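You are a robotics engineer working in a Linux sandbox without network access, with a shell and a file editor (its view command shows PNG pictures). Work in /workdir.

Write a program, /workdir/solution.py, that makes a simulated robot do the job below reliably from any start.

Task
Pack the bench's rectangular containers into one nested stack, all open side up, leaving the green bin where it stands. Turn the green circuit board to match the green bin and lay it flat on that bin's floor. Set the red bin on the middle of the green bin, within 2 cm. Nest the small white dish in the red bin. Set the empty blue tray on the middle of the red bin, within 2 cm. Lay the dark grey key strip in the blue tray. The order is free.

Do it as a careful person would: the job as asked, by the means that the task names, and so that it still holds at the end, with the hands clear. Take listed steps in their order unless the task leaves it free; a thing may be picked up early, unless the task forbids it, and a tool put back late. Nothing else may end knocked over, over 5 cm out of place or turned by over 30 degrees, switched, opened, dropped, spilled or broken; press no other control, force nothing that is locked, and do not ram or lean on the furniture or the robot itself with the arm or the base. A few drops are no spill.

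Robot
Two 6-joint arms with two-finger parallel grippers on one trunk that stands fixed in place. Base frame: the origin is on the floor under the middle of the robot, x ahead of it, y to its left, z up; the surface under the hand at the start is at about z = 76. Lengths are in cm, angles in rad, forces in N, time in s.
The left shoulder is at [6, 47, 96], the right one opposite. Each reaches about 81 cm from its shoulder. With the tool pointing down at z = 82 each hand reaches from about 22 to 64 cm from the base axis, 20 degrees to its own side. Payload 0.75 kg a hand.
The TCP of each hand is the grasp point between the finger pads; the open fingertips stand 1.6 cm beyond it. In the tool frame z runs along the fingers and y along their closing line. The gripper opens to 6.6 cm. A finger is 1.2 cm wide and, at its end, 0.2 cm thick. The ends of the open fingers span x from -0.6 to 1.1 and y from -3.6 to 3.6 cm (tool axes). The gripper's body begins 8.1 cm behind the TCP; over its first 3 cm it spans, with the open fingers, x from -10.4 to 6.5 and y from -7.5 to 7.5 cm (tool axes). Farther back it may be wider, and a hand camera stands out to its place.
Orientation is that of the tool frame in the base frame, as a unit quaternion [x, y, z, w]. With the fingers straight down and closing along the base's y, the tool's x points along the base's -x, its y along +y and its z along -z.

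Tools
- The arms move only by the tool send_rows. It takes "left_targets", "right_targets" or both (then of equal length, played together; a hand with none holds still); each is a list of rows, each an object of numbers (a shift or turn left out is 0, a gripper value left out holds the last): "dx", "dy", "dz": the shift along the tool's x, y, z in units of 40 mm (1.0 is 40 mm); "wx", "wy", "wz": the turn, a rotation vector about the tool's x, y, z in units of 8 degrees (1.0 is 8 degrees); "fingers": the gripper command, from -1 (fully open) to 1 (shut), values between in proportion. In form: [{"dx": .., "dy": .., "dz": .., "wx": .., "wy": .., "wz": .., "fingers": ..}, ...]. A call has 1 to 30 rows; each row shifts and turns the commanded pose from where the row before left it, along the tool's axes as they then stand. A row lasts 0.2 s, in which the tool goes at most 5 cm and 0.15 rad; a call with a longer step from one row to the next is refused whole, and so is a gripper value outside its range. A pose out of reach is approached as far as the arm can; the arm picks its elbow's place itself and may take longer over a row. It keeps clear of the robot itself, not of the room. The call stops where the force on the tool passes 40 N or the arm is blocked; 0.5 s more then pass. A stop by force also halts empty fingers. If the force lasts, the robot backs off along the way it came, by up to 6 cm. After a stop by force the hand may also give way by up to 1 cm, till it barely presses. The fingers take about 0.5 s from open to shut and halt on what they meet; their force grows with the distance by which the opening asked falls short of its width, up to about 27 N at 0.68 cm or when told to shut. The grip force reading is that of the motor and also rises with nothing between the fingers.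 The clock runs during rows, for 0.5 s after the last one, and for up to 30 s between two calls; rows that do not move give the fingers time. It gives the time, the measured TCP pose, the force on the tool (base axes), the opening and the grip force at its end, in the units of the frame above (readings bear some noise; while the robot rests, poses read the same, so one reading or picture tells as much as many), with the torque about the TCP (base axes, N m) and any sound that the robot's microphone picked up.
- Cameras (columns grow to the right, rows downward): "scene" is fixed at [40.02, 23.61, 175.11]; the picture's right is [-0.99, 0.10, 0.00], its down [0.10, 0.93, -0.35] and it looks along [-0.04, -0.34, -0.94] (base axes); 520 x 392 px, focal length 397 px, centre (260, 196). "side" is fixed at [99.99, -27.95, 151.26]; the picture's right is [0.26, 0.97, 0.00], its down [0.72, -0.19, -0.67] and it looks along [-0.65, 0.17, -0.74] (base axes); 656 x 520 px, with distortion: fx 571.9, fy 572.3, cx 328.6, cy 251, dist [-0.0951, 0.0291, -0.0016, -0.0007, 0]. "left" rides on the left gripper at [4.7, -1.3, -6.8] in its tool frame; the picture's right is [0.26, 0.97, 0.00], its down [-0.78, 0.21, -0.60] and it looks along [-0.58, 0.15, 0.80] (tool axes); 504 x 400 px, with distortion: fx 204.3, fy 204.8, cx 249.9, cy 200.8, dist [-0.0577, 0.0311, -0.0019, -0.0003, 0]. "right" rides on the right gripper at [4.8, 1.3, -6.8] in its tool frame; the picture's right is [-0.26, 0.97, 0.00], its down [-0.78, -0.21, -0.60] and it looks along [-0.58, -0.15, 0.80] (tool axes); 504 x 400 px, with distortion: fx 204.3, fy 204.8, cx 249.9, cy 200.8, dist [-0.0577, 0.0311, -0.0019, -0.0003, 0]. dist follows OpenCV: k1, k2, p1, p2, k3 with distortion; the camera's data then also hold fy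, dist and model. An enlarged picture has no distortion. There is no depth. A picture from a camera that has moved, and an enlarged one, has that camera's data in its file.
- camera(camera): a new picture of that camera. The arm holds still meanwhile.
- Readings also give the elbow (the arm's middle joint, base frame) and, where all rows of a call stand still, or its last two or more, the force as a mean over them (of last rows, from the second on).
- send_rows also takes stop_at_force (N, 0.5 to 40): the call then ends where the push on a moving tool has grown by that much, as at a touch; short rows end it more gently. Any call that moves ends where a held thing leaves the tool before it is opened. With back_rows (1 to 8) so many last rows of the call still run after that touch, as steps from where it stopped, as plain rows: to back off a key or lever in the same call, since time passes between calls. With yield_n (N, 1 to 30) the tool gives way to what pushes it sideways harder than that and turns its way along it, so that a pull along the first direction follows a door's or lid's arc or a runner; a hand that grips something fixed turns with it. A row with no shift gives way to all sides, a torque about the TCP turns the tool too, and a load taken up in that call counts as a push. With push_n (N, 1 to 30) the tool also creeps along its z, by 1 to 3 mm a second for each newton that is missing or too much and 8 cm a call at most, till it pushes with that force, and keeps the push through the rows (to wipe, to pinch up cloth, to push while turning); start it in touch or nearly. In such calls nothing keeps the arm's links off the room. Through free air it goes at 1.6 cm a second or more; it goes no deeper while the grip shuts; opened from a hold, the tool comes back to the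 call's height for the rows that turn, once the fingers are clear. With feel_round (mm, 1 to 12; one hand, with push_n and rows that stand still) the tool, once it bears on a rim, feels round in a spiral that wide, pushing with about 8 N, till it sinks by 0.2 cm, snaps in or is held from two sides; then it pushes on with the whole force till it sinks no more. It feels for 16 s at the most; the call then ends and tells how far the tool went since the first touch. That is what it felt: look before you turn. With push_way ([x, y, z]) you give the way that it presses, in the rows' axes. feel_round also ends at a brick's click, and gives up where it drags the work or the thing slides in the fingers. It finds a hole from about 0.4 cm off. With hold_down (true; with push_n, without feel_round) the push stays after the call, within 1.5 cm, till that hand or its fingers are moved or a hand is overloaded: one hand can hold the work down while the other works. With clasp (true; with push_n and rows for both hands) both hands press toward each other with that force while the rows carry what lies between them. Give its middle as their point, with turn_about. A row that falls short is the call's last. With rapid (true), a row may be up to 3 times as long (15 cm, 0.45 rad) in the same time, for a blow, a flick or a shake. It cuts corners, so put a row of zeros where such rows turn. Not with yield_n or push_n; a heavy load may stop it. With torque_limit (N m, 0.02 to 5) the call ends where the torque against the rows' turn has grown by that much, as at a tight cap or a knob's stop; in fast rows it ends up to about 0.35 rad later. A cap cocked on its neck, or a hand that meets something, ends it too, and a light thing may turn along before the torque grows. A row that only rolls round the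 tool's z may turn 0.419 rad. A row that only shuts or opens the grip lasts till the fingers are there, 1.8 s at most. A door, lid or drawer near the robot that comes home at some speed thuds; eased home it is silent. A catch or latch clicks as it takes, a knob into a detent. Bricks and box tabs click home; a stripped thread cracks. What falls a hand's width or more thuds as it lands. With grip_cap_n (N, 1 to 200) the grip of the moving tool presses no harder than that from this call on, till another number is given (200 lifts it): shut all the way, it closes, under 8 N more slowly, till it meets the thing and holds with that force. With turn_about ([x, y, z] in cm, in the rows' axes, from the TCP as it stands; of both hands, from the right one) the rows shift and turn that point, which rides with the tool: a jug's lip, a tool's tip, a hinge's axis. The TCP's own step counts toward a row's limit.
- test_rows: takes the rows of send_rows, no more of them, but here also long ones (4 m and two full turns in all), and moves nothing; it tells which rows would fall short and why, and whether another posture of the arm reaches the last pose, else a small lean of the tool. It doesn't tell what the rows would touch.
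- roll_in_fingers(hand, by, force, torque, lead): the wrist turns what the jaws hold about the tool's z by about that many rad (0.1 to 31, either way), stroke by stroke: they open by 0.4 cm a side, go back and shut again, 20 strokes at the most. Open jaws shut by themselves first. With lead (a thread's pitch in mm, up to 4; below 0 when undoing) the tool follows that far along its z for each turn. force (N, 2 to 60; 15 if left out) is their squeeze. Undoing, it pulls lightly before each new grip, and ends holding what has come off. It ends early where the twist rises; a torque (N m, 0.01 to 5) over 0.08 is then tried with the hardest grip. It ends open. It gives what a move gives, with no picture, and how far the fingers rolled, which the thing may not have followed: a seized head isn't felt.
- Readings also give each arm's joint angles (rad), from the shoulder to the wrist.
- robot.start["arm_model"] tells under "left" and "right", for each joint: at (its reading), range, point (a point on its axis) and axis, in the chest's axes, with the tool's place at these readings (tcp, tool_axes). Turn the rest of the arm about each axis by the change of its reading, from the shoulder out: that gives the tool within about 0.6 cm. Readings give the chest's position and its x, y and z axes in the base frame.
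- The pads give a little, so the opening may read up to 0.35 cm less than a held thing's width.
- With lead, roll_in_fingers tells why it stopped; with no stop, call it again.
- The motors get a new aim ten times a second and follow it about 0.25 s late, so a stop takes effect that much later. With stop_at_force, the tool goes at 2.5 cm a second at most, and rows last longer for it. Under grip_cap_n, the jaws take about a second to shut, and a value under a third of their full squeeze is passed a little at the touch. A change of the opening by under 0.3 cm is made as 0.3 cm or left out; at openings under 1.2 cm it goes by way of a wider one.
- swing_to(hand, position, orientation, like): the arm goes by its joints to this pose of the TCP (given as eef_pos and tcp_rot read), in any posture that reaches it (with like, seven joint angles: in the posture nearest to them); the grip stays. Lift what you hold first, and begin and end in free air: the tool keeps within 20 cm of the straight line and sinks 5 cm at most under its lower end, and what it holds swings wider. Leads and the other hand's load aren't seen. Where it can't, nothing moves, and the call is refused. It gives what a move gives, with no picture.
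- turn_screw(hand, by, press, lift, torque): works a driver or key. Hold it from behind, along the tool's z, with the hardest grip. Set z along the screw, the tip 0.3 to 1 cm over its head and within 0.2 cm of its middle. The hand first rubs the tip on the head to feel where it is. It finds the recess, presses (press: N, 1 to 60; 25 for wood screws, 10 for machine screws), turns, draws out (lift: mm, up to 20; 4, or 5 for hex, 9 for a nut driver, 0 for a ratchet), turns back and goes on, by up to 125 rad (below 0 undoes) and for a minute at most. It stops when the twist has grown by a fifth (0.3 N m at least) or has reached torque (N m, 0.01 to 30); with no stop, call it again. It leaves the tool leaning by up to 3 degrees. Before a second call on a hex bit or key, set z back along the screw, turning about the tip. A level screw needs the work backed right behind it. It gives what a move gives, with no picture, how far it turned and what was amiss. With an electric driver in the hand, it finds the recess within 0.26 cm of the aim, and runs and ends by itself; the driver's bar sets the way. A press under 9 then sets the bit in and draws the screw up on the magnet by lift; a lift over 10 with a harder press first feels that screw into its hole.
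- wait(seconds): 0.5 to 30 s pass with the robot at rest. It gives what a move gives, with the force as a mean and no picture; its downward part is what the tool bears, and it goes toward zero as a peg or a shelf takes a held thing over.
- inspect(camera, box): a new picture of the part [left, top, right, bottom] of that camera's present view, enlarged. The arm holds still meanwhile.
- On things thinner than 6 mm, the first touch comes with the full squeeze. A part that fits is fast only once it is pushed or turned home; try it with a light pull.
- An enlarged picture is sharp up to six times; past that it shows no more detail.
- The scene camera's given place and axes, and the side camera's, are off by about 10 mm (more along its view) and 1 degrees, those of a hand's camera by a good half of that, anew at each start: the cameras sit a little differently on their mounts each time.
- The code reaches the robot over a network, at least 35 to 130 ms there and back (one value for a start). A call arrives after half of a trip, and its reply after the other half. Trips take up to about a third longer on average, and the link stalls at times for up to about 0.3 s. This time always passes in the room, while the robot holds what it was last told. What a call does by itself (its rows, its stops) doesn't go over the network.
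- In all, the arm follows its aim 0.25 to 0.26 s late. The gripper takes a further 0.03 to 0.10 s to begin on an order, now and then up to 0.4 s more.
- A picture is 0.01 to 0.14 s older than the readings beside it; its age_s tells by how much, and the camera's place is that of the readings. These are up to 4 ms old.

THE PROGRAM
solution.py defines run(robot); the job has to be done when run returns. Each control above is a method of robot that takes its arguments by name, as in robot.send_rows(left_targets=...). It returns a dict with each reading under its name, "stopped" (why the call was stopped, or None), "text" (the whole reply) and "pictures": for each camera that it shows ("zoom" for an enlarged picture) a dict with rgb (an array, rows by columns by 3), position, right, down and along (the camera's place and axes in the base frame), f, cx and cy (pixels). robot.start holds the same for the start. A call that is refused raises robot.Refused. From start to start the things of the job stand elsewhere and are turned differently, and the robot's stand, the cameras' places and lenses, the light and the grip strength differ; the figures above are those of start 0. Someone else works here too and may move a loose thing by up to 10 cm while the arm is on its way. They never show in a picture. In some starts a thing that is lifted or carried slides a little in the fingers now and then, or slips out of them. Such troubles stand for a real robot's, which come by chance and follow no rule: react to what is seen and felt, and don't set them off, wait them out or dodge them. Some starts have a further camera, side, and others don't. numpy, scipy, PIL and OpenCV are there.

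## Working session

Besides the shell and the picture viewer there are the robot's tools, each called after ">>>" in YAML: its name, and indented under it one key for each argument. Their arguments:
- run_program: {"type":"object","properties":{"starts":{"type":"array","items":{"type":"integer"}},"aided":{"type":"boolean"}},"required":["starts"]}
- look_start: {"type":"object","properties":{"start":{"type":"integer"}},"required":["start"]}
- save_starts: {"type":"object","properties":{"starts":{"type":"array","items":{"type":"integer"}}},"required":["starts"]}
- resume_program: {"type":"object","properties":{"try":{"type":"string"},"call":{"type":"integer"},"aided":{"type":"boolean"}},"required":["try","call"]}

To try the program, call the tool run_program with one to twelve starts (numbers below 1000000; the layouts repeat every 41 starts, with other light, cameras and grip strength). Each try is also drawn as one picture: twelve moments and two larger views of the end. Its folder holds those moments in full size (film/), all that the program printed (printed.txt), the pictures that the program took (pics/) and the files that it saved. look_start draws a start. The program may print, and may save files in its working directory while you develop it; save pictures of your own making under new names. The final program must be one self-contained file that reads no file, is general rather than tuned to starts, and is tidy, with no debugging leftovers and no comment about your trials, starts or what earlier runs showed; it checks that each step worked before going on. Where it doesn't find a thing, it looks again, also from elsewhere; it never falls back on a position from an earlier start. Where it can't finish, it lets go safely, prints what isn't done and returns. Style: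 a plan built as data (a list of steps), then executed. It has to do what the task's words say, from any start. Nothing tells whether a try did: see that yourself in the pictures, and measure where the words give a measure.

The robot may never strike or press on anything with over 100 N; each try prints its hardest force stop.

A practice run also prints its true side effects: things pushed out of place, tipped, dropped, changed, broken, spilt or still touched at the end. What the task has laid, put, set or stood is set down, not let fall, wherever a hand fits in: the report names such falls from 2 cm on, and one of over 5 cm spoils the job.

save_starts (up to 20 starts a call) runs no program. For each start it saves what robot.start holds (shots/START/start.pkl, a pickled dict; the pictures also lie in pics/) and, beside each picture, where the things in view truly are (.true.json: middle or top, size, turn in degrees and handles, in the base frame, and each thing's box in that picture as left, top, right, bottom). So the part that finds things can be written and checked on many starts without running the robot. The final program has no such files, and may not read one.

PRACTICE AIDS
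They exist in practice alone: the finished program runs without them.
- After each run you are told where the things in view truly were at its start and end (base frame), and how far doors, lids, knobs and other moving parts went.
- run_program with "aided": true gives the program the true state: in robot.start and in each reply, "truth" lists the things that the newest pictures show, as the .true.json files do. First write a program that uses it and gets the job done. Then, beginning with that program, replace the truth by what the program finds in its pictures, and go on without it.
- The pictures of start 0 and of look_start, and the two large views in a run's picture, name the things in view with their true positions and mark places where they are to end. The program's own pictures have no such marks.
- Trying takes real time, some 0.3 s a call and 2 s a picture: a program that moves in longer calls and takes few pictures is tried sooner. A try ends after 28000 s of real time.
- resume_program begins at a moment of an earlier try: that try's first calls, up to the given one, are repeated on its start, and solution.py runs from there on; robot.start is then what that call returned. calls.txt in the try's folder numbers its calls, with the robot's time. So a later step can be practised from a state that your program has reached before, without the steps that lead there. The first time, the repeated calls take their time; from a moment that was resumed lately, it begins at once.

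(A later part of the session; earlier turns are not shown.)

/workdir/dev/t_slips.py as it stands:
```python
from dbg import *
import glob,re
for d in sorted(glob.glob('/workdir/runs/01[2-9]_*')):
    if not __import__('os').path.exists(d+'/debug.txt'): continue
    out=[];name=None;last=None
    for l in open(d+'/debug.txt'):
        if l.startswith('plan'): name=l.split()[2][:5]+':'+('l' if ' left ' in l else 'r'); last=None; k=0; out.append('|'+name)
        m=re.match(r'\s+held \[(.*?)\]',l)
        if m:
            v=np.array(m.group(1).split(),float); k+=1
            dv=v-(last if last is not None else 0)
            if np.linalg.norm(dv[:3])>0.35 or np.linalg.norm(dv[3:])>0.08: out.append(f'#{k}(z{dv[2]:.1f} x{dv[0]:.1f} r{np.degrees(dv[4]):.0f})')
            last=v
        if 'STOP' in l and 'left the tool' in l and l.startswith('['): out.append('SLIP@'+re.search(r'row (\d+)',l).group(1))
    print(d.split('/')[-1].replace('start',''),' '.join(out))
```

>>> run_program:
  starts: [34,36,39,37,14,7,35,44]
  aided: true

```text
start 34: the program ran to its end; ended at 297 s after 173 calls; force stops 0; side effects: none; picture: runs/018_start34/film.png
truly, at the start (base frame, cm): circuit board middle [45.4, 13.5, 75.8], turned 154.0 degrees; green tested bin top [54.7, -24.4, 76.2], turned 87.0 degrees; red reject bin middle [54.4, -37.8, 79.0], turned -90.0 degrees; green tested bin middle [54.7, -24.4, 79.0], turned 87.0 degrees; screw dish middle [36.8, -40.7, 76.9], turned 171.0 degrees; red reject bin top [54.4, -37.8, 76.2], turned -90.0 degrees; key strip tray middle [51.3, -1.9, 77.1], turned -92.0 degrees; silicone key strip middle [34.1, -22.5, 76.4], turned -85.0 degrees; key strip tray top [51.3, -1.9, 76.2], turned -92.0 degrees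; lot card middle [36.6, -5.0, 76.1], turned -90.0 degrees; panel housing middle [43.9, -59.9, 77.5], turned -90.0 degrees; panel housing middle [36.9, -59.9, 77.5], turned -90.0 degrees; panel housing middle [51.0, -60.2, 77.5], turned -90.0 degrees; tester power switch middle [75.1, -24.3, 80.8], turned to -12.0 degrees (shut -12.0, open 12.0); test button middle [75.2, -20.5, 80.7], slid to -0.0 (shut 0.0, open 0.4); screwdriver cord middle [72.4, -54.4, 75.7]
truly, at the end (base frame, cm): circuit board middle [55.1, -24.6, 76.9], turned 177.0 degrees; green tested bin top [54.7, -24.4, 76.2], turned 87.0 degrees; red reject bin middle [54.8, -24.5, 85.0], turned -84.0 degrees; green tested bin middle [54.7, -24.4, 79.0], turned 87.0 degrees; screw dish middle [54.8, -24.6, 83.3], turned -175.0 degrees; red reject bin top [54.8, -24.5, 82.2], turned -84.0 degrees; key strip tray middle [55.1, -24.7, 89.1], turned -68.0 degrees; silicone key strip middle [55.2, -24.8, 88.8], turned -158.0 degrees; key strip tray top [55.1, -24.7, 88.2], turned -68.0 degrees; inspection stamp middle [40.0, 38.5, 79.2], turned 0.0 degrees; panel housing middle [36.9, -59.9, 77.5], turned -90.0 degrees; panel housing middle [43.9, -59.9, 77.5], turned -90.0 degrees; ink pad middle [53.5, 39.2, 76.1], turned -90.0 degrees; panel housing middle [51.0, -60.2, 77.5], turned -90.0 degrees; screwdriver bit middle [41.6, -82.8, 77.1], turned to -0.0 degrees (shut 0.0, open 360.0); torque ring middle [44.9, -82.8, 77.1], turned to -0.0 degrees (shut -90.0, open 90.0)
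truly, parts that move: tester power switch turns from -12 (shut) to 12 (open) degrees: -12 at the start, -12 to -12 on the way, -12 at the end; test button slides from 0 (shut) to 4 (open) mm: -0 at the start, -0 to -0 on the way, -0 at the end; screwdriver bit turns from 0 (shut) to 360 (open) degrees: -0 at the start, -0 to -0 on the way, -0 at the end; torque ring turns from -90 (shut) to 90 (open) degrees: -0 at the start, -0 to -0 on the way, -0 at the end; tester lid turns from 0 (shut) to 100 (open) degrees: -0 at the start, -0 to -0 on the way, -0 at the end
clean

start 36: the program ran to its end; ended at 358 s after 208 calls; force stops 0; side effects: none; picture: runs/018_start36/film.png
truly, at the start (base frame, cm): circuit board middle [44.3, 11.2, 75.8], turned 99.0 degrees; green tested bin top [57.2, -20.3, 76.2], turned -95.0 degrees; red reject bin middle [53.1, -34.4, 79.0], turned -90.0 degrees; green tested bin middle [57.2, -20.3, 79.0], turned -95.0 degrees; screw dish middle [38.0, -36.1, 76.9], turned 2.0 degrees; red reject bin top [53.1, -34.4, 76.2], turned -90.0 degrees; key strip tray middle [53.2, -3.5, 77.1], turned -92.0 degrees; silicone key strip middle [35.8, -21.5, 76.4], turned 134.0 degrees; key strip tray top [53.2, -3.5, 76.2], turned -92.0 degrees; lot card middle [36.6, -5.0, 76.1], turned -90.0 degrees; panel housing middle [36.9, -59.9, 77.5], turned -90.0 degrees; panel housing middle [43.9, -59.9, 77.5], turned -90.0 degrees; panel housing middle [51.0, -60.2, 77.5], turned -90.0 degrees
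truly, at the end (base frame, cm): circuit board middle [57.7, -21.3, 76.9], turned 172.0 degrees; green tested bin top [57.2, -20.3, 76.2], turned -95.0 degrees; red reject bin middle [57.3, -20.3, 85.0], turned -86.0 degrees; green tested bin middle [57.2, -20.3, 79.0], turned -95.0 degrees; screw dish middle [57.2, -20.3, 83.3], turned 4.0 degrees; red reject bin top [57.3, -20.3, 82.2], turned -86.0 degrees; key strip tray middle [57.3, -19.9, 89.1], turned -69.0 degrees; silicone key strip middle [57.3, -20.1, 88.8], turned 21.0 degrees; key strip tray top [57.3, -19.9, 88.2], turned -69.0 degrees; inspection stamp middle [40.0, 38.5, 79.2], turned 0.0 degrees; panel housing middle [36.9, -59.9, 77.5], turned -90.0 degrees; panel housing middle [43.9, -59.9, 77.5], turned -90.0 degrees; ink pad middle [53.5, 39.2, 76.1], turned -90.0 degrees; panel housing middle [51.0, -60.2, 77.5], turned -90.0 degrees; screwdriver bit middle [41.6, -82.8, 77.1], turned to -0.0 degrees (shut 0.0, open 360.0); torque ring middle [44.9, -82.8, 77.1], turned to -0.0 degrees (shut -90.0, open 90.0)
truly, parts that move: screwdriver bit turns from 0 (shut) to 360 (open) degrees: -0 at the start, -0 to -0 on the way, -0 at the end; torque ring turns from -90 (shut) to 90 (open) degrees: -0 at the start, -0 to -0 on the way, -0 at the end; tester power switch turns from -12 (shut) to 12 (open) degrees: -12 at the start, -12 to -12 on the way, -12 at the end; test button slides from 0 (shut) to 4 (open) mm: -0 at the start, -0 to -0 on the way, -0 at the end; tester lid turns from 0 (shut) to 100 (open) degrees: -0 at the start, -0 to -0 on the way, -0 at the end
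clean

start 39: the program ran to its end; ended at 330 s after 190 calls; force stops 0; side effects: none; picture: runs/018_start39/film.png
truly, at the start (base frame, cm): circuit board middle [51.0, 21.2, 75.8], turned 102.0 degrees; green tested bin top [53.0, -22.0, 76.2], turned -90.0 degrees; red reject bin middle [53.8, -39.7, 79.0], turned -90.0 degrees; green tested bin middle [53.0, -22.0, 79.0], turned -90.0 degrees; screw dish middle [35.5, -33.5, 76.9], turned -46.0 degrees; red reject bin top [53.8, -39.7, 76.2], turned -90.0 degrees; key strip tray middle [57.6, -8.2, 77.1], turned -92.0 degrees; silicone key strip middle [36.5, -20.9, 76.4], turned 144.0 degrees; key strip tray top [57.6, -8.2, 76.2], turned -92.0 degrees; lot card middle [36.6, -5.0, 76.1], turned -90.0 degrees; panel housing middle [36.9, -59.9, 77.5], turned -90.0 degrees; panel housing middle [43.9, -59.9, 77.5], turned -90.0 degrees; panel housing middle [51.0, -60.2, 77.5], turned -90.0 degrees; inspection stamp middle [40.0, 38.5, 79.2], turned 0.0 degrees
truly, at the end (base frame, cm): circuit board middle [53.4, -22.0, 76.9], turned -180.0 degrees; green tested bin top [53.0, -22.0, 76.2], turned -90.0 degrees; red reject bin middle [53.3, -22.0, 85.0], turned -81.0 degrees; green tested bin middle [53.0, -22.0, 79.0], turned -90.0 degrees; screw dish middle [53.5, -22.0, 83.3], turned -171.0 degrees; red reject bin top [53.3, -22.0, 82.2], turned -81.0 degrees; key strip tray middle [53.3, -22.0, 89.1], turned -98.0 degrees; silicone key strip middle [53.3, -21.9, 88.8], turned 173.0 degrees; key strip tray top [53.3, -22.0, 88.2], turned -98.0 degrees; inspection stamp middle [40.0, 38.5, 79.2], turned 0.0 degrees; panel housing middle [36.9, -59.9, 77.5], turned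 -90.0 degrees; panel housing middle [43.9, -59.9, 77.5], turned -90.0 degrees; ink pad middle [53.5, 39.2, 76.1], turned -90.0 degrees; panel housing middle [51.0, -60.2, 77.5], turned -90.0 degrees; screwdriver bit middle [41.6, -82.8, 77.1], turned to -0.0 degrees (shut 0.0, open 360.0); torque ring middle [44.9, -82.8, 77.1], turned to -0.0 degrees (shut -90.0, open 90.0)
truly, parts that move: screwdriver bit turns from 0 (shut) to 360 (open) degrees: -0 at the start, -0 to -0 on the way, -0 at the end; torque ring turns from -90 (shut) to 90 (open) degrees: -0 at the start, -0 to -0 on the way, -0 at the end; tester lid turns from 0 (shut) to 100 (open) degrees: -0 at the start, -0 to -0 on the way, -0 at the end; test button slides from 0 (shut) to 4 (open) mm: -0 at the start, -0 to -0 on the way, -0 at the end; tester power switch turns from -12 (shut) to 12 (open) degrees: -12 at the start, -12 to -12 on the way, -12 at the end
While putting the circuit board in the green bin: the circuit board is not seen where it was.

start 37: the program ran to its end; ended at 342 s after 202 calls; force stops 0; side effects: none; picture: runs/018_start37/film.png
truly, at the start (base frame, cm): circuit board middle [37.9, 18.0, 75.8], turned -108.0 degrees; green tested bin top [48.0, -27.0, 76.2], turned -90.0 degrees; red reject bin middle [50.8, -43.4, 79.0], turned -90.0 degrees; green tested bin middle [48.0, -27.0, 79.0], turned -90.0 degrees; screw dish middle [32.9, -43.2, 76.9], turned 176.0 degrees; red reject bin top [50.8, -43.4, 76.2], turned -90.0 degrees; key strip tray middle [50.3, -14.0, 77.1], turned -92.0 degrees; silicone key strip middle [34.5, -25.7, 76.4], turned 84.0 degrees; key strip tray top [50.3, -14.0, 76.2], turned -92.0 degrees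; inspection stamp middle [35.0, 33.5, 79.2], turned 0.0 degrees; ink pad middle [48.5, 34.2, 76.1], turned -90.0 degrees; tester mains plug middle [64.5, 38.8, 81.9], turned 0.0 degrees; panel housing middle [31.9, -64.9, 77.5], turned -90.0 degrees; panel housing middle [38.9, -64.9, 77.5], turned -90.0 degrees; supply mains plug middle [74.5, 38.8, 81.9], turned 0.0 degrees; panel housing middle [46.0, -65.2, 77.5], turned -90.0 degrees
truly, at the end (base frame, cm): circuit board middle [47.5, -26.7, 76.9], turned -3.0 degrees; green tested bin top [48.0, -27.0, 76.2], turned -90.0 degrees; red reject bin middle [48.1, -26.9, 85.0], turned -80.0 degrees; green tested bin middle [48.0, -27.0, 79.0], turned -90.0 degrees; screw dish middle [48.0, -26.8, 83.3], turned -170.0 degrees; red reject bin top [48.1, -26.9, 82.2], turned -80.0 degrees; key strip tray middle [48.1, -26.9, 89.1], turned -97.0 degrees; silicone key strip middle [48.0, -26.9, 88.8], turned -7.0 degrees; key strip tray top [48.1, -26.9, 88.2], turned -97.0 degrees; inspection stamp middle [35.0, 33.5, 79.2], turned 0.0 degrees; panel housing middle [31.9, -64.9, 77.5], turned -90.0 degrees; panel housing middle [38.9, -64.9, 77.5], turned -90.0 degrees; ink pad middle [48.5, 34.2, 76.1], turned -90.0 degrees; panel housing middle [46.0, -65.2, 77.5], turned -90.0 degrees; tester mains plug middle [64.5, 38.8, 81.9], turned 0.0 degrees; screw shaker plate middle [54.6, -75.0, 77.0], turned -90.0 degrees
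truly, parts that move: screwdriver bit turns from 0 (shut) to 360 (open) degrees: -0 at the start, -0 to -0 on the way, -0 at the end; tester lid turns from 0 (shut) to 100 (open) degrees: -0 at the start, -0 to -0 on the way, -0 at the end; test button slides from 0 (shut) to 4 (open) mm: -0 at the start, -0 to -0 on the way, -0 at the end; tester power switch turns from -12 (shut) to 12 (open) degrees: -12 at the start, -12 to -12 on the way, -12 at the end
clean

start 14: the program ran to its end; ended at 335 s after 174 calls; force stops 0; side effects: none; picture: runs/018_start14/film.png
truly, at the start (base frame, cm): circuit board middle [50.1, 27.1, 75.8], turned -166.0 degrees; green tested bin top [63.9, -15.5, 76.2], turned 1.0 degrees; red reject bin middle [44.8, -33.9, 79.0], turned -90.0 degrees; green tested bin middle [63.9, -15.5, 79.0], turned 1.0 degrees; screw dish middle [49.9, -17.9, 76.9], turned 111.0 degrees; red reject bin top [44.8, -33.9, 76.2], turned -90.0 degrees; key strip tray middle [56.2, 0.8, 77.1], turned -92.0 degrees; silicone key strip middle [45.0, -8.4, 76.4], turned 7.0 degrees; key strip tray top [56.2, 0.8, 76.2], turned -92.0 degrees; lot card middle [41.6, 0.0, 76.1], turned -90.0 degrees; panel housing middle [41.9, -54.9, 77.5], turned -90.0 degrees; panel housing middle [48.9, -54.9, 77.5], turned -90.0 degrees; panel housing middle [56.0, -55.2, 77.5], turned -90.0 degrees; inspection stamp middle [45.0, 43.5, 79.2], turned 0.0 degrees
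truly, at the end (base frame, cm): circuit board middle [65.0, -15.1, 76.9], turned -89.0 degrees; green tested bin top [63.9, -15.5, 76.2], turned 1.0 degrees; red reject bin middle [64.2, -15.4, 85.0], turned 171.0 degrees; green tested bin middle [63.9, -15.5, 79.0], turned 1.0 degrees; screw dish middle [64.2, -16.8, 83.3], turned 172.0 degrees; red reject bin top [64.2, -15.4, 82.2], turned 171.0 degrees; key strip tray middle [64.3, -15.4, 89.1], turned -173.0 degrees; silicone key strip middle [64.2, -15.6, 88.8], turned -59.0 degrees; key strip tray top [64.3, -15.4, 88.2], turned -173.0 degrees; inspection stamp middle [45.0, 43.5, 79.2], turned 0.0 degrees; panel housing middle [41.9, -54.9, 77.5], turned -90.0 degrees; panel housing middle [48.9, -54.9, 77.5], turned -90.0 degrees; ink pad middle [58.5, 44.2, 76.1], turned -90.0 degrees; screwdriver bit middle [46.6, -77.8, 77.1], turned to -0.0 degrees (shut 0.0, open 360.0); panel housing middle [56.0, -55.2, 77.5], turned -90.0 degrees; torque ring middle [49.9, -77.8, 77.1], turned to -0.0 degrees (shut -90.0, open 90.0)
truly, parts that move: screwdriver bit turns from 0 (shut) to 360 (open) degrees: -0 at the start, -0 to -0 on the way, -0 at the end; torque ring turns from -90 (shut) to 90 (open) degrees: -0 at the start, -0 to -0 on the way, -0 at the end; tester lid turns from 0 (shut) to 100 (open) degrees: -0 at the start, -0 to -0 on the way, -0 at the end; tester power switch turns from -12 (shut) to 12 (open) degrees: -12 at the start, -12 to -12 on the way, -12 at the end; test button slides from 0 (shut) to 4 (open) mm: -0 at the start, -0 to -0 on the way, -0 at the end
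While putting the white dish in the red bin: the white dish is not seen where it was.

start 7: the program ran to its end; ended at 411 s after 217 calls; force stops 0; side effects: none; picture: runs/018_start7/film.png
truly, at the start (base frame, cm): circuit board middle [45.7, 20.1, 75.8], turned 32.0 degrees; green tested bin top [60.6, -17.1, 76.2], turned -173.0 degrees; red reject bin middle [57.7, -34.1, 79.0], turned -90.0 degrees; green tested bin middle [60.6, -17.1, 79.0], turned -173.0 degrees; screw dish middle [41.7, -25.2, 76.9], turned -13.0 degrees; red reject bin top [57.7, -34.1, 76.2], turned -90.0 degrees; key strip tray middle [54.4, 2.2, 77.1], turned -92.0 degrees; silicone key strip middle [41.5, -16.4, 76.4], turned -26.0 degrees; key strip tray top [54.4, 2.2, 76.2], turned -92.0 degrees; lot card middle [41.6, 0.0, 76.1], turned -90.0 degrees; panel housing middle [41.9, -54.9, 77.5], turned -90.0 degrees
truly, at the end (base frame, cm): circuit board middle [59.7, -16.8, 76.9], turned -83.0 degrees; green tested bin top [60.6, -17.1, 76.2], turned -173.0 degrees; red reject bin middle [60.8, -17.2, 85.0], turned -2.0 degrees; green tested bin middle [60.6, -17.1, 79.0], turned -173.0 degrees; screw dish middle [61.3, -17.1, 83.3], turned 88.0 degrees; red reject bin top [60.8, -17.2, 82.2], turned -2.0 degrees; key strip tray middle [60.8, -17.1, 89.1], turned -165.0 degrees; silicone key strip middle [60.9, -17.0, 88.8], turned 82.0 degrees; key strip tray top [60.8, -17.1, 88.2], turned -165.0 degrees; inspection stamp middle [45.0, 43.5, 79.2], turned 0.0 degrees; panel housing middle [41.9, -54.9, 77.5], turned -90.0 degrees; panel housing middle [48.9, -54.9, 77.5], turned -90.0 degrees; ink pad middle [58.5, 44.2, 76.1], turned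 -90.0 degrees; screwdriver bit middle [46.6, -77.8, 77.1], turned to -0.0 degrees (shut 0.0, open 360.0); panel housing middle [56.0, -55.2, 77.5], turned -90.0 degrees; torque ring middle [49.9, -77.8, 77.1], turned to -0.0 degrees (shut -90.0, open 90.0)
truly, parts that move: screwdriver bit turns from 0 (shut) to 360 (open) degrees: -0 at the start, -0 to -0 on the way, -0 at the end; torque ring turns from -90 (shut) to 90 (open) degrees: -0 at the start, -0 to -0 on the way, -0 at the end; tester lid turns from 0 (shut) to 100 (open) degrees: -0 at the start, -0 to -0 on the way, -0 at the end; tester power switch turns from -12 (shut) to 12 (open) degrees: -12 at the start, -12 to -12 on the way, -12 at the end; test button slides from 0 (shut) to 4 (open) mm: -0 at the start, -0 to -0 on the way, -0 at the end; screwdriver trigger turns from 0 (shut) to 9 (open) degrees: -0 at the start, -0 to -0 on the way, -0 at the end
[52] STOP stopped in row 6 (right hand): the held thing left the tool; the commanded pose is now the measured ; While putting the circuit board in the green bin: the right arm did not finish its move: stopped in row 6 (rig

start 35: the program ran to its end; ended at 299 s after 173 calls; force stops 0; side effects: none; picture: runs/018_start35/film.png
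truly, at the start (base frame, cm): circuit board middle [47.3, 13.2, 75.8], turned 12.0 degrees; green tested bin top [57.8, -15.6, 76.2], turned 111.0 degrees; red reject bin middle [59.8, -34.7, 79.0], turned -90.0 degrees; green tested bin middle [57.8, -15.6, 79.0], turned 111.0 degrees; screw dish middle [39.3, -27.5, 76.9], turned 96.0 degrees; red reject bin top [59.8, -34.7, 76.2], turned -90.0 degrees; key strip tray middle [54.0, 0.0, 77.1], turned -92.0 degrees; silicone key strip middle [40.7, -14.4, 76.4], turned 59.0 degrees; key strip tray top [54.0, 0.0, 76.2], turned -92.0 degrees; lot card middle [41.6, 0.0, 76.1], turned -90.0 degrees; panel housing middle [41.9, -54.9, 77.5], turned -90.0 degrees; panel housing middle [48.9, -54.9, 77.5], turned -90.0 degrees; panel housing middle [56.0, -55.2, 77.5], turned -90.0 degrees
truly, at the end (base frame, cm): circuit board middle [58.8, -16.4, 76.9], turned 24.0 degrees; green tested bin top [57.8, -15.6, 76.2], turned 111.0 degrees; red reject bin middle [58.2, -15.6, 85.0], turned -78.0 degrees; green tested bin middle [57.8, -15.6, 79.0], turned 111.0 degrees; screw dish middle [58.5, -15.8, 83.3], turned -168.0 degrees; red reject bin top [58.2, -15.6, 82.2], turned -78.0 degrees; key strip tray middle [58.6, -15.7, 89.1], turned -95.0 degrees; silicone key strip middle [58.5, -15.6, 88.8], turned 7.0 degrees; key strip tray top [58.6, -15.7, 88.2], turned -95.0 degrees; inspection stamp middle [45.0, 43.5, 79.2], turned 0.0 degrees; panel housing middle [41.9, -54.9, 77.5], turned -90.0 degrees; panel housing middle [48.9, -54.9, 77.5], turned -90.0 degrees; ink pad middle [58.5, 44.2, 76.1], turned -90.0 degrees; screwdriver bit middle [46.6, -77.8, 77.1], turned to -0.0 degrees (shut 0.0, open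 360.0); panel housing middle [56.0, -55.2, 77.5], turned -90.0 degrees; torque ring middle [49.9, -77.8, 77.1], turned to -0.0 degrees (shut -90.0, open 90.0)
truly, parts that move: screwdriver bit turns from 0 (shut) to 360 (open) degrees: -0 at the start, -0 to -0 on the way, -0 at the end; torque ring turns from -90 (shut) to 90 (open) degrees: -0 at the start, -0 to -0 on the way, -0 at the end; tester power switch turns from -12 (shut) to 12 (open) degrees: -12 at the start, -12 to -12 on the way, -12 at the end; test button slides from 0 (shut) to 4 (open) mm: -0 at the start, -0 to -0 on the way, -0 at the end; tester lid turns from 0 (shut) to 100 (open) degrees: -0 at the start, -0 to -0 on the way, -0 at the end; counter reset button slides from 0 (shut) to 4 (open) mm: -0 at the start, -0 to -0 on the way, -0 at the end
clean

start 44: the program ran to its end; ended at 308 s after 185 calls; force stops 0; side effects: none; picture: runs/018_start44/film.png
truly, at the start (base frame, cm): circuit board middle [49.1, 16.6, 75.8], turned 120.0 degrees; green tested bin top [52.3, -26.8, 76.2], turned -2.0 degrees; red reject bin middle [50.5, -44.0, 79.0], turned -90.0 degrees; green tested bin middle [52.3, -26.8, 79.0], turned -2.0 degrees; screw dish middle [31.1, -45.2, 76.9], turned 107.0 degrees; red reject bin top [50.5, -44.0, 76.2], turned -90.0 degrees; key strip tray middle [53.3, -10.5, 77.1], turned -92.0 degrees; silicone key strip middle [30.4, -28.5, 76.4], turned -128.0 degrees; key strip tray top [53.3, -10.5, 76.2], turned -92.0 degrees; lot card middle [31.6, -10.0, 76.1], turned -90.0 degrees; panel housing middle [38.9, -64.9, 77.5], turned -90.0 degrees; panel housing middle [31.9, -64.9, 77.5], turned -90.0 degrees; panel housing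 middle [46.0, -65.2, 77.5], turned -90.0 degrees; inspection stamp middle [35.0, 33.5, 79.2], turned 0.0 degrees; tester power switch middle [70.1, -29.3, 80.8], turned to -12.0 degrees (shut -12.0, open 12.0); test button middle [70.2, -25.5, 80.7], slid to -0.0 (shut 0.0, open 0.4)
truly, at the end (base frame, cm): circuit board middle [52.3, -27.2, 76.9], turned 88.0 degrees; green tested bin top [52.3, -26.8, 76.2], turned -2.0 degrees; red reject bin middle [52.6, -26.7, 85.0], turned -11.0 degrees; green tested bin middle [52.3, -26.8, 79.0], turned -2.0 degrees; screw dish middle [52.7, -26.8, 83.3], turned 79.0 degrees; red reject bin top [52.6, -26.7, 82.2], turned -11.0 degrees; key strip tray middle [52.3, -26.6, 89.1], turned -27.0 degrees; silicone key strip middle [51.3, -26.2, 88.8], turned -117.0 degrees; key strip tray top [52.3, -26.6, 88.2], turned -27.0 degrees; inspection stamp middle [35.0, 33.5, 79.2], turned 0.0 degrees; panel housing middle [31.9, -64.9, 77.5], turned -90.0 degrees; panel housing middle [38.9, -64.9, 77.5], turned -90.0 degrees; ink pad middle [48.5, 34.2, 76.1], turned -90.0 degrees; panel housing middle [46.0, -65.2, 77.5], turned -90.0 degrees; screwdriver bit middle [36.6, -87.8, 77.1], turned to -0.0 degrees (shut 0.0, open 360.0); screw shaker plate middle [54.6, -75.0, 77.0], turned -90.0 degrees
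truly, parts that move: tester power switch turns from -12 (shut) to 12 (open) degrees: -12 at the start, -12 to -12 on the way, -12 at the end; test button slides from 0 (shut) to 4 (open) mm: -0 at the start, -0 to -0 on the way, -0 at the end; screwdriver bit turns from 0 (shut) to 360 (open) degrees: -0 at the start, -0 to -0 on the way, -0 at the end; tester lid turns from 0 (shut) to 100 (open) degrees: -0 at the start, -0 to -0 on the way, -0 at the end
While putting the white dish in the red bin: the white dish is not seen where it was.
```

View /workdir/runs/018_start14/film.png

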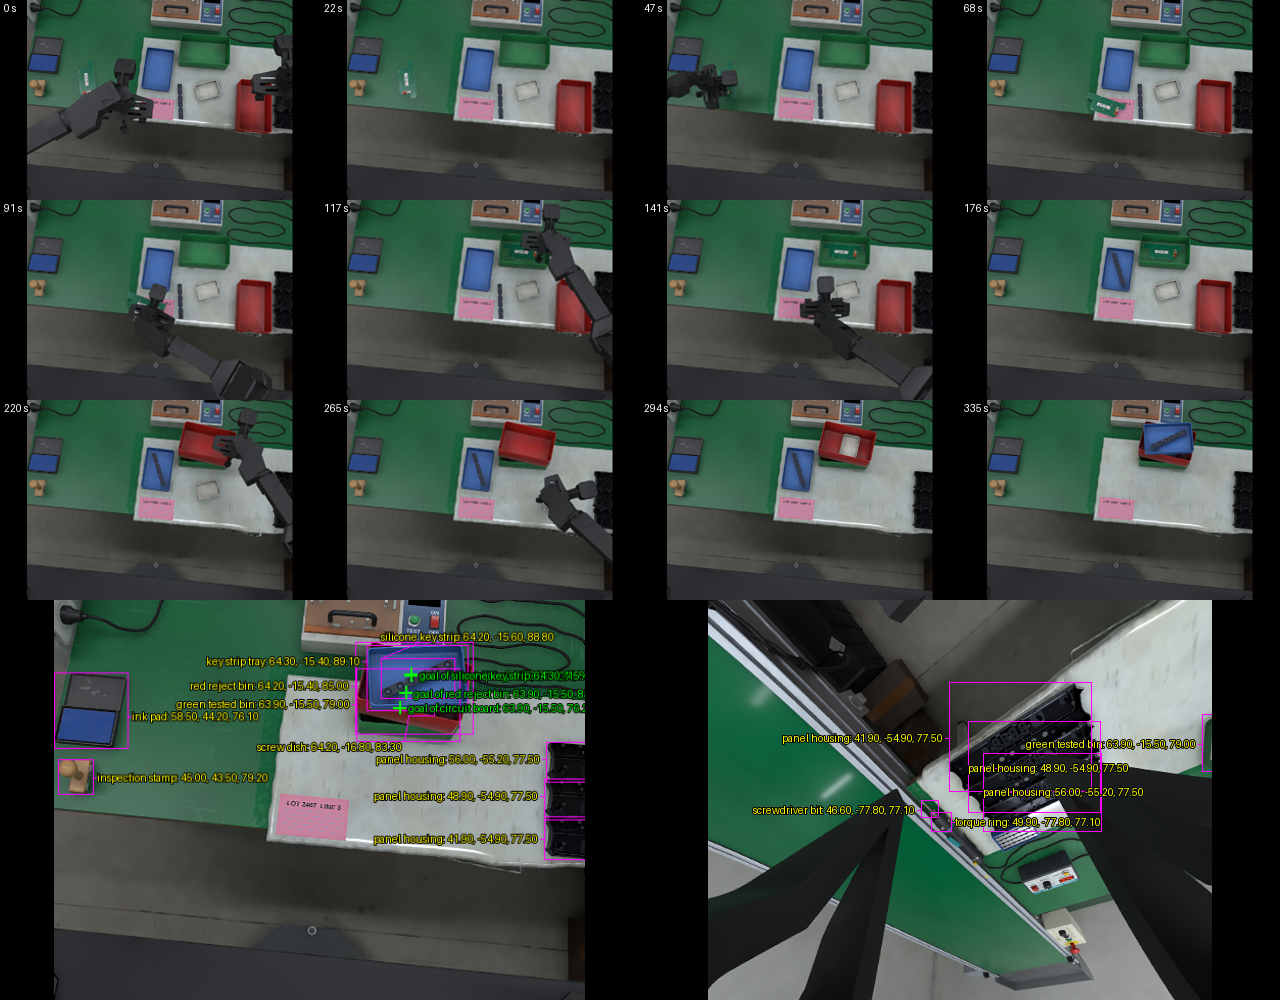

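```bash
cd /workdir && for r in 39 14 44; do echo == $r; grep -B3 -A7 "^While" runs/018_start$r/debug.txt | cut -c1-200; done; cd dev; sed -i "s/01\[2-9\]_/01[8-9]_/" t_slips.py; python t_slips.py | cut -c1-200; grep -h "gripped" ../runs/018*/debug.txt | awk '{print $2}' | sort | uniq -c | tr '\n' ' '
```

```text
== 39
plan the circuit board in the green bin 8.0 left [39. -6. 76.] (0, 1) [-0.   -0.28 -0.96]
[15] l: circu v0.9s0.75
[18] l: <circu 1r 1s E-0.13 v0.6s0.09 @52.4,29.3,75.5 t0> | circu v0.8s0.04
While putting the circuit board in the green bin: the circuit board is not seen where it was.
[23] s: green v1.0s0.70 | red v1.0s0.73 | blue v1.0s0.59 | white v1.0s0.42 | key v1.0s0.76
[23] seek circu M1.10@[57.81 24.62 75.38], M0.66@[58.04 24.31 75.45], M0.51@[ 64.62 -44.42  75.55]
[24] s: <circu 1r 0s E0.53 v1.0s0.83 @57.8,24.7,75.3 t0> | found
plan the circuit board in the green bin 8.5 left [39. -6. 76.] (0, 0) [-0.   -0.28 -0.96]
[27] l: circu v0.8s0.65
[30] l: circu v0.5s0.73
   gripped 0.58 [-0.08  0.05 -0.21]
== 14
plan the white dish in the red bin 6.7 right False (9, 0) [ 0.    0.41 -0.91]
[117] r: red v0.7s0.75 | white v0.9s0.85 | green v0.4s0.44 | blue v0.2s0.76 | key v0.4s0.26
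[120] r: <white 5r 1s E0.03  @65.1,-23.4,82.3 t0> | white v0.9s0.05 | red v0.2s0.19
While putting the white dish in the red bin: the white dish is not seen where it was.
[125] s: red v1.0s0.55 | blue v1.0s0.65 | green v0.5s0.36 | key v1.0s0.68
[125] seek white M1.29@[ 46.47 -27.71  75.97], M0.67@[ 45.11 -28.1   76.  ], M0.65@[ 45.67 -27.5   76.  ]
[126] s: <white 1r 0s E0.55 v1.0s0.85 @46.4,-27.7,76.1 t0> | found
plan the white dish in the red bin 8.3 right False (0, 0) [ 0.41  0.   -0.91]
[128] r: white v0.8s0.85
[131] r: white v0.8s0.81
   gripped 0.18 [-0.08 -0.01 -0.13]
== 44
plan the white dish in the red bin 2.0 right False (6, 0) [-0.   -0.14 -0.99]
[98] r: white v0.9s0.86 | green v0.4s0.22 | red v0.2s0.71 | key v0.5s0.52
[101] r: <white 3r 0s E0.03  @49.1,-22.0,82.5 t0> | white v0.7s0.10 | green v0.1s0.21 | key v0.6s0.67
While putting the white dish in the red bin: the white dish is not seen where it was.
[106] s: red v1.0s0.75 | blue v1.0s0.65 | green v0.5s0.10 | key v1.0s0.78
[106] seek white M1.14@[ 36.15 -40.28  75.98], M0.78@[53.11 32.65 76.01], M0.78@[53.08 35.59 76.01]
[107] s: <white 1r 0s E0.53 v1.0s0.83 @36.2,-40.2,76.0 t0> | found
plan the white dish in the red bin 0.4 right False (9, 0) [ 0.  0. -1.]
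[109] r: white v1.0s0.86 | red v0.4s0.70 | green v0.3s0.28
[112] r: white v0.8s0.85
   gripped 0.19 [ 0.04  0.   -0.03]
018_14 |circu:l |circu:r |key:r |red:r #1(z-0.2 x-0.5 r-0) |white:r |white:r |blue:r
018_34 |circu:l |circu:r #2(z0.2 x-0.1 r-5) |red:r |white:r #2(z1.4 x-0.2 r-1) |blue:r |key:r
018_35 |white:r |circu:l |circu:r |red:r |blue:r |key:r
018_36 |circu:l |circu:r #2(z0.2 x-0.1 r-6) |red:r |white:r |blue:r |key:r
018_37 |circu:l |circu:r |key:r |red:r |white:r |blue:r |key:r
018_39 |circu:l |circu:l |circu:r |red:r |white:r |blue:r |key:r
018_44 |circu:l |circu:r |red:r |white:r |white:r |blue:r #1(z0.0 x-0.4 r-0) |key:r
018_7 |circu:l |circu:r SLIP@6 |circu:r |key:r |red:r |white:r |blue:r |key:r
      1 0.17       5 0.18       6 0.19       6 0.2       1 0.21       3 0.22       2 0.23       1 0.57       6 0.58       6 0.59       2 0.6       4 1.48       4 1.49       1 1.5       1 1.52       1 2.02       1 2.03 
```

```bash
cd /workdir && grep -A16 "^plan the white" runs/018_start34/debug.txt | cut -c1-200; cd dev; cat t_tl.py | head -20; python t_tl.py 018_start34 "white dish" 95 118 | cut -c1-200
```

```text
plan the white dish in the red bin 0.9 right False (6, 0) [-0.   -0.14 -0.99]
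[96] r: blue v0.5s0.39 | white v0.9s0.85 | green v0.3s0.54 | key v1.0s0.66
[99] r: white v0.7s0.86 | key v0.3s0.54
   gripped 0.2 [-0.07  0.03 -0.12]
[103] r+s: white v0.5s0.89/v0.1s0.72 | red v0.2s0.58 | key v0.2s0.55
   held [-0.11  0.06  0.1  -0.    0.   -0.  ] 0.2 True
[106] r+s: white v0.5s0.80m7 d1.4,3 SLID | red v0.6s0.81/v0.5s0.60 | green v0.5s0.22 | key v1.0s0.68/v0.6s0.63
   held [-0.31  0.18  1.52 -0.06 -0.01 -0.01] 0.2 True
[109] r+s: white v0.5s0.86/v0.1s0.71 | red v0.5s0.85/v0.5s0.62 | green v0.5s0.23 | key v1.0s0.71/v0.5s0.65
   held [-0.3   0.17  1.55 -0.06  0.   -0.01] 0.2 True
[112] r+s: white v0.5s0.81 | red v0.2s0.92/v0.5s0.67 | green v0.3s0.12 | key v0.9s0.54/v0.6s0.63
   held [-0.3   0.18  1.56 -0.06  0.01 -0.01] 0.2 True
   down 2 True [ 0.05 -0.02  0.11]
[119] r: blue v1.0s0.52 | red v0.7s0.83 | white v0.9s0.80 | key v0.7s0.66
[121] s: red v1.0s0.64 | blue v1.0s0.71 | white v1.0s0.18 | green v0.5s0.22 | key v1.0s0.64
[122] s: red v1.0s0.63 | white v1.0s0.76 | green v0.5s0.25
plan the blue tray on the red bin 2.6 right False (6, 0) [ 0.    0.28 -0.96]
from dbg import *
import glob
def timeline(run,names,lo=0,hi=999):
    d=sorted(glob.glob(f'/workdir/runs/{run}'))[0]; L=pickle.load(open(d+'/log.pkl','rb')); last={}
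    for i,(k,kw,r) in enumerate(L):
        if not lo<=i<=hi: continue
        out=''
        for t in r.get('truth') or []:
            n=NAMES.get(t['name'])
            if n in names and 'centre' in t:
                v=(tuple(t['centre']),t['yaw'],t['tilt'])
                if last.get(n)!=v: out+=f' {n}:{v}'
                last[n]=v
        if k=='send_rows':
            s='left' if 'left_targets' in kw else 'right'
            print(i,k,s,len(kw[s+'_targets']),r['clock'],r[s+'_eef_pos'],r[s+'_width'],r[s+'_finger_force'],out,r['stopped'] or '')
        else: print(i,k,kw.get('camera'),out)
if __name__=='__main__':
    timeline(sys.argv[1],sys.argv[2].split(','),*map(int,sys.argv[3:]))
95 send_rows right 20 176.8 [32.89, -40.06, 85.53] 6.59 0.1  white dish:((36.8, -40.7, 76.9), 171.0, 0) 
96 camera right 
97 send_rows right 3 179.0 [32.87, -40.02, 85.48] 2.18 0.1  
98 send_rows right 5 180.7 [33.01, -39.93, 80.48] 2.18 0.1  
99 camera right 
100 send_rows right 5 182.5 [33.05, -39.88, 78.19] 2.18 0.2  
101 send_rows right 3 184.0 [33.03, -39.93, 78.2] 0.2 31.5  
102 camera right 
103 inspect scene 
104 send_rows right 27 190.9 [50.99, -24.96, 92.62] 0.2 31.6  white dish:((54.7, -24.7, 89.8), -175.0, 4) 
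105 camera right 
106 inspect scene 
107 send_rows right 4 193.0 [51.06, -24.7, 94.62] 0.2 32.4  white dish:((55.0, -24.4, 92.2), -174.0, 1) 
108 camera right 
109 inspect scene 
110 send_rows right 9 196.3 [50.9, -24.86, 86.91] 0.2 31.6  white dish:((54.8, -24.6, 84.4), -175.0, 0) 
111 camera right 
112 inspect scene  white dish:((54.8, -24.7, 84.4), -175.0, 0)
113 send_rows right 4 198.4 [50.86, -24.87, 85.76] 0.2 31.6  white dish:((54.8, -24.6, 83.3), -175.0, 0) 
114 send_rows right 2 199.4 [50.91, -24.85, 85.72] 0.2 31.8  
115 send_rows right 2 200.5 [50.82, -24.89, 85.73] 0.2 31.9  white dish:((54.8, -24.7, 83.4), -175.0, 1) 
116 send_rows right 3 202.7 [50.81, -24.9, 85.77] 1.29 0.1  white dish:((54.8, -24.7, 83.3), -175.0, 0) 
117 send_rows right 8 205.0 [50.61, -25.07, 93.56] 1.29 0.0  
118 send_rows right 3 206.4 [50.57, -24.98, 93.67] 6.55 0.0  
```

```bash
cd /workdir/dev && awk 'length>122{print FNR": "length": "substr($0,1,140)}' prog.py
```

```text
163: 124:     return ramp(v, 0.62, 0.48) * ramp(v, 0.08, 0.14) * ramp(s, 0.62, 0.48) * ramp(rgb[..., 2] - rgb[..., :2].max(-1), -8, 3)
306: 126:                 groups.append((start + np.linspace(0.15, length, 14)[:, None] * way, ones * way, ones * out, {"step": black}))
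392: 124:     yaws = np.arange(-np.ceil(min(swing, shape.period / 2) / step), np.ceil(min(swing, shape.period / 2) / step) + 1) * step
504: 123:             self.proof = np.sqrt(np.prod([w[k].sum() / max(k.sum(), 0.09 * len(w) / self.visible) for k in (ends, ~ends)]))
555: 127:         self.mount = {side: inverse(tool_reading(start, side)) @ View(side, start["pictures"][side]).read for side in SHOULDER}
582: 124:         return self.pose(self.bearer.get(name), x) @ nudge(self.anchor[name], (self.x if x is None else x)[self.slot[name]])
753: 126:                 heights = [(below.size[2], -0.03)] + [(below.floor, 0.03)] * bool(np.all(shape.size[:2] < below.size[:2] - 1))
754: 132:                 regions += [Region(Guess(M @ flat(z * UP), spread(2, 0.25, 1, 5), odds), below.size[:2] / 2) for z, odds in heights]
796: 135:             weight, trial, rivals = before.best_elsewhere(views, name, before.resting_places(name, before.pose(name)[:3, 3], (12, 12)))
814: 126:         _, trial, matches = max((self.try_out(views, name, guess, hand) for guess in guesses), key=lambda outcome: outcome[0])
825: 125:         plainness = {name: max(self.share_shown(view, name) for view in views) * SHAPES[name].size[1] for name in self.known}
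883: 124:         i, j = np.moveaxis(np.clip((points[..., :2] - self.CORNER) / self.CELL + 0.5, 0, self.CELLS - 1).astype(int), -1, 0)
1095: 125:             cost[ok] += np.where(room > (0.05 if slack else 0.2), 5 * ramp(room, 1.4, 0) ** 2 + 4 * cluttered.max(1), np.inf)
1106: 132:         takes = [Move(self.taking_cost(side, name, grip, source[None])[0], side, grip) for side in SHOULDER for grip in GRIPS[name]]
1177: 128:         light, green = (self.ground.at(layer, carried(poses, foot)).mean(1) for layer in (self.ground.light, self.ground.green))
1205: 128:                     and self.clearance(reached[-count:] @ inverse(held), points, riding, solid=True).min() > 1.2 - 0.4 * slack):
1229: 126:             if self.clearance(tools, OPEN_HAND, solid=True).min() > 3 and carried(tools, OPEN_HAND)[..., 2].min() > BENCH + 9:
1259: 123:         self.dislike = 0.2 * np.hypot(choices[:, 0], choices[:, 1]) + 0.03 * np.abs(np.abs(choices[:, 2]) - abs(twists[0]))
1271: 126:     Step("circuit board", "in", "green bin", (0, -3, 3), ((0, -0.4, 0.4, -0.7, 0.7), (0, -1, 1, -1.6, 1.6)), off=3, askew=10),
1312: 124:         """Searches the scene picture and checks its best finds in enlarged ones, then searches where the thing was lost."""
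1361: 123:             points, pictures = [self.world.pose(name)[:3, 3] for name in self.world.known if SHAPES[name].size[0] > 14], []
```

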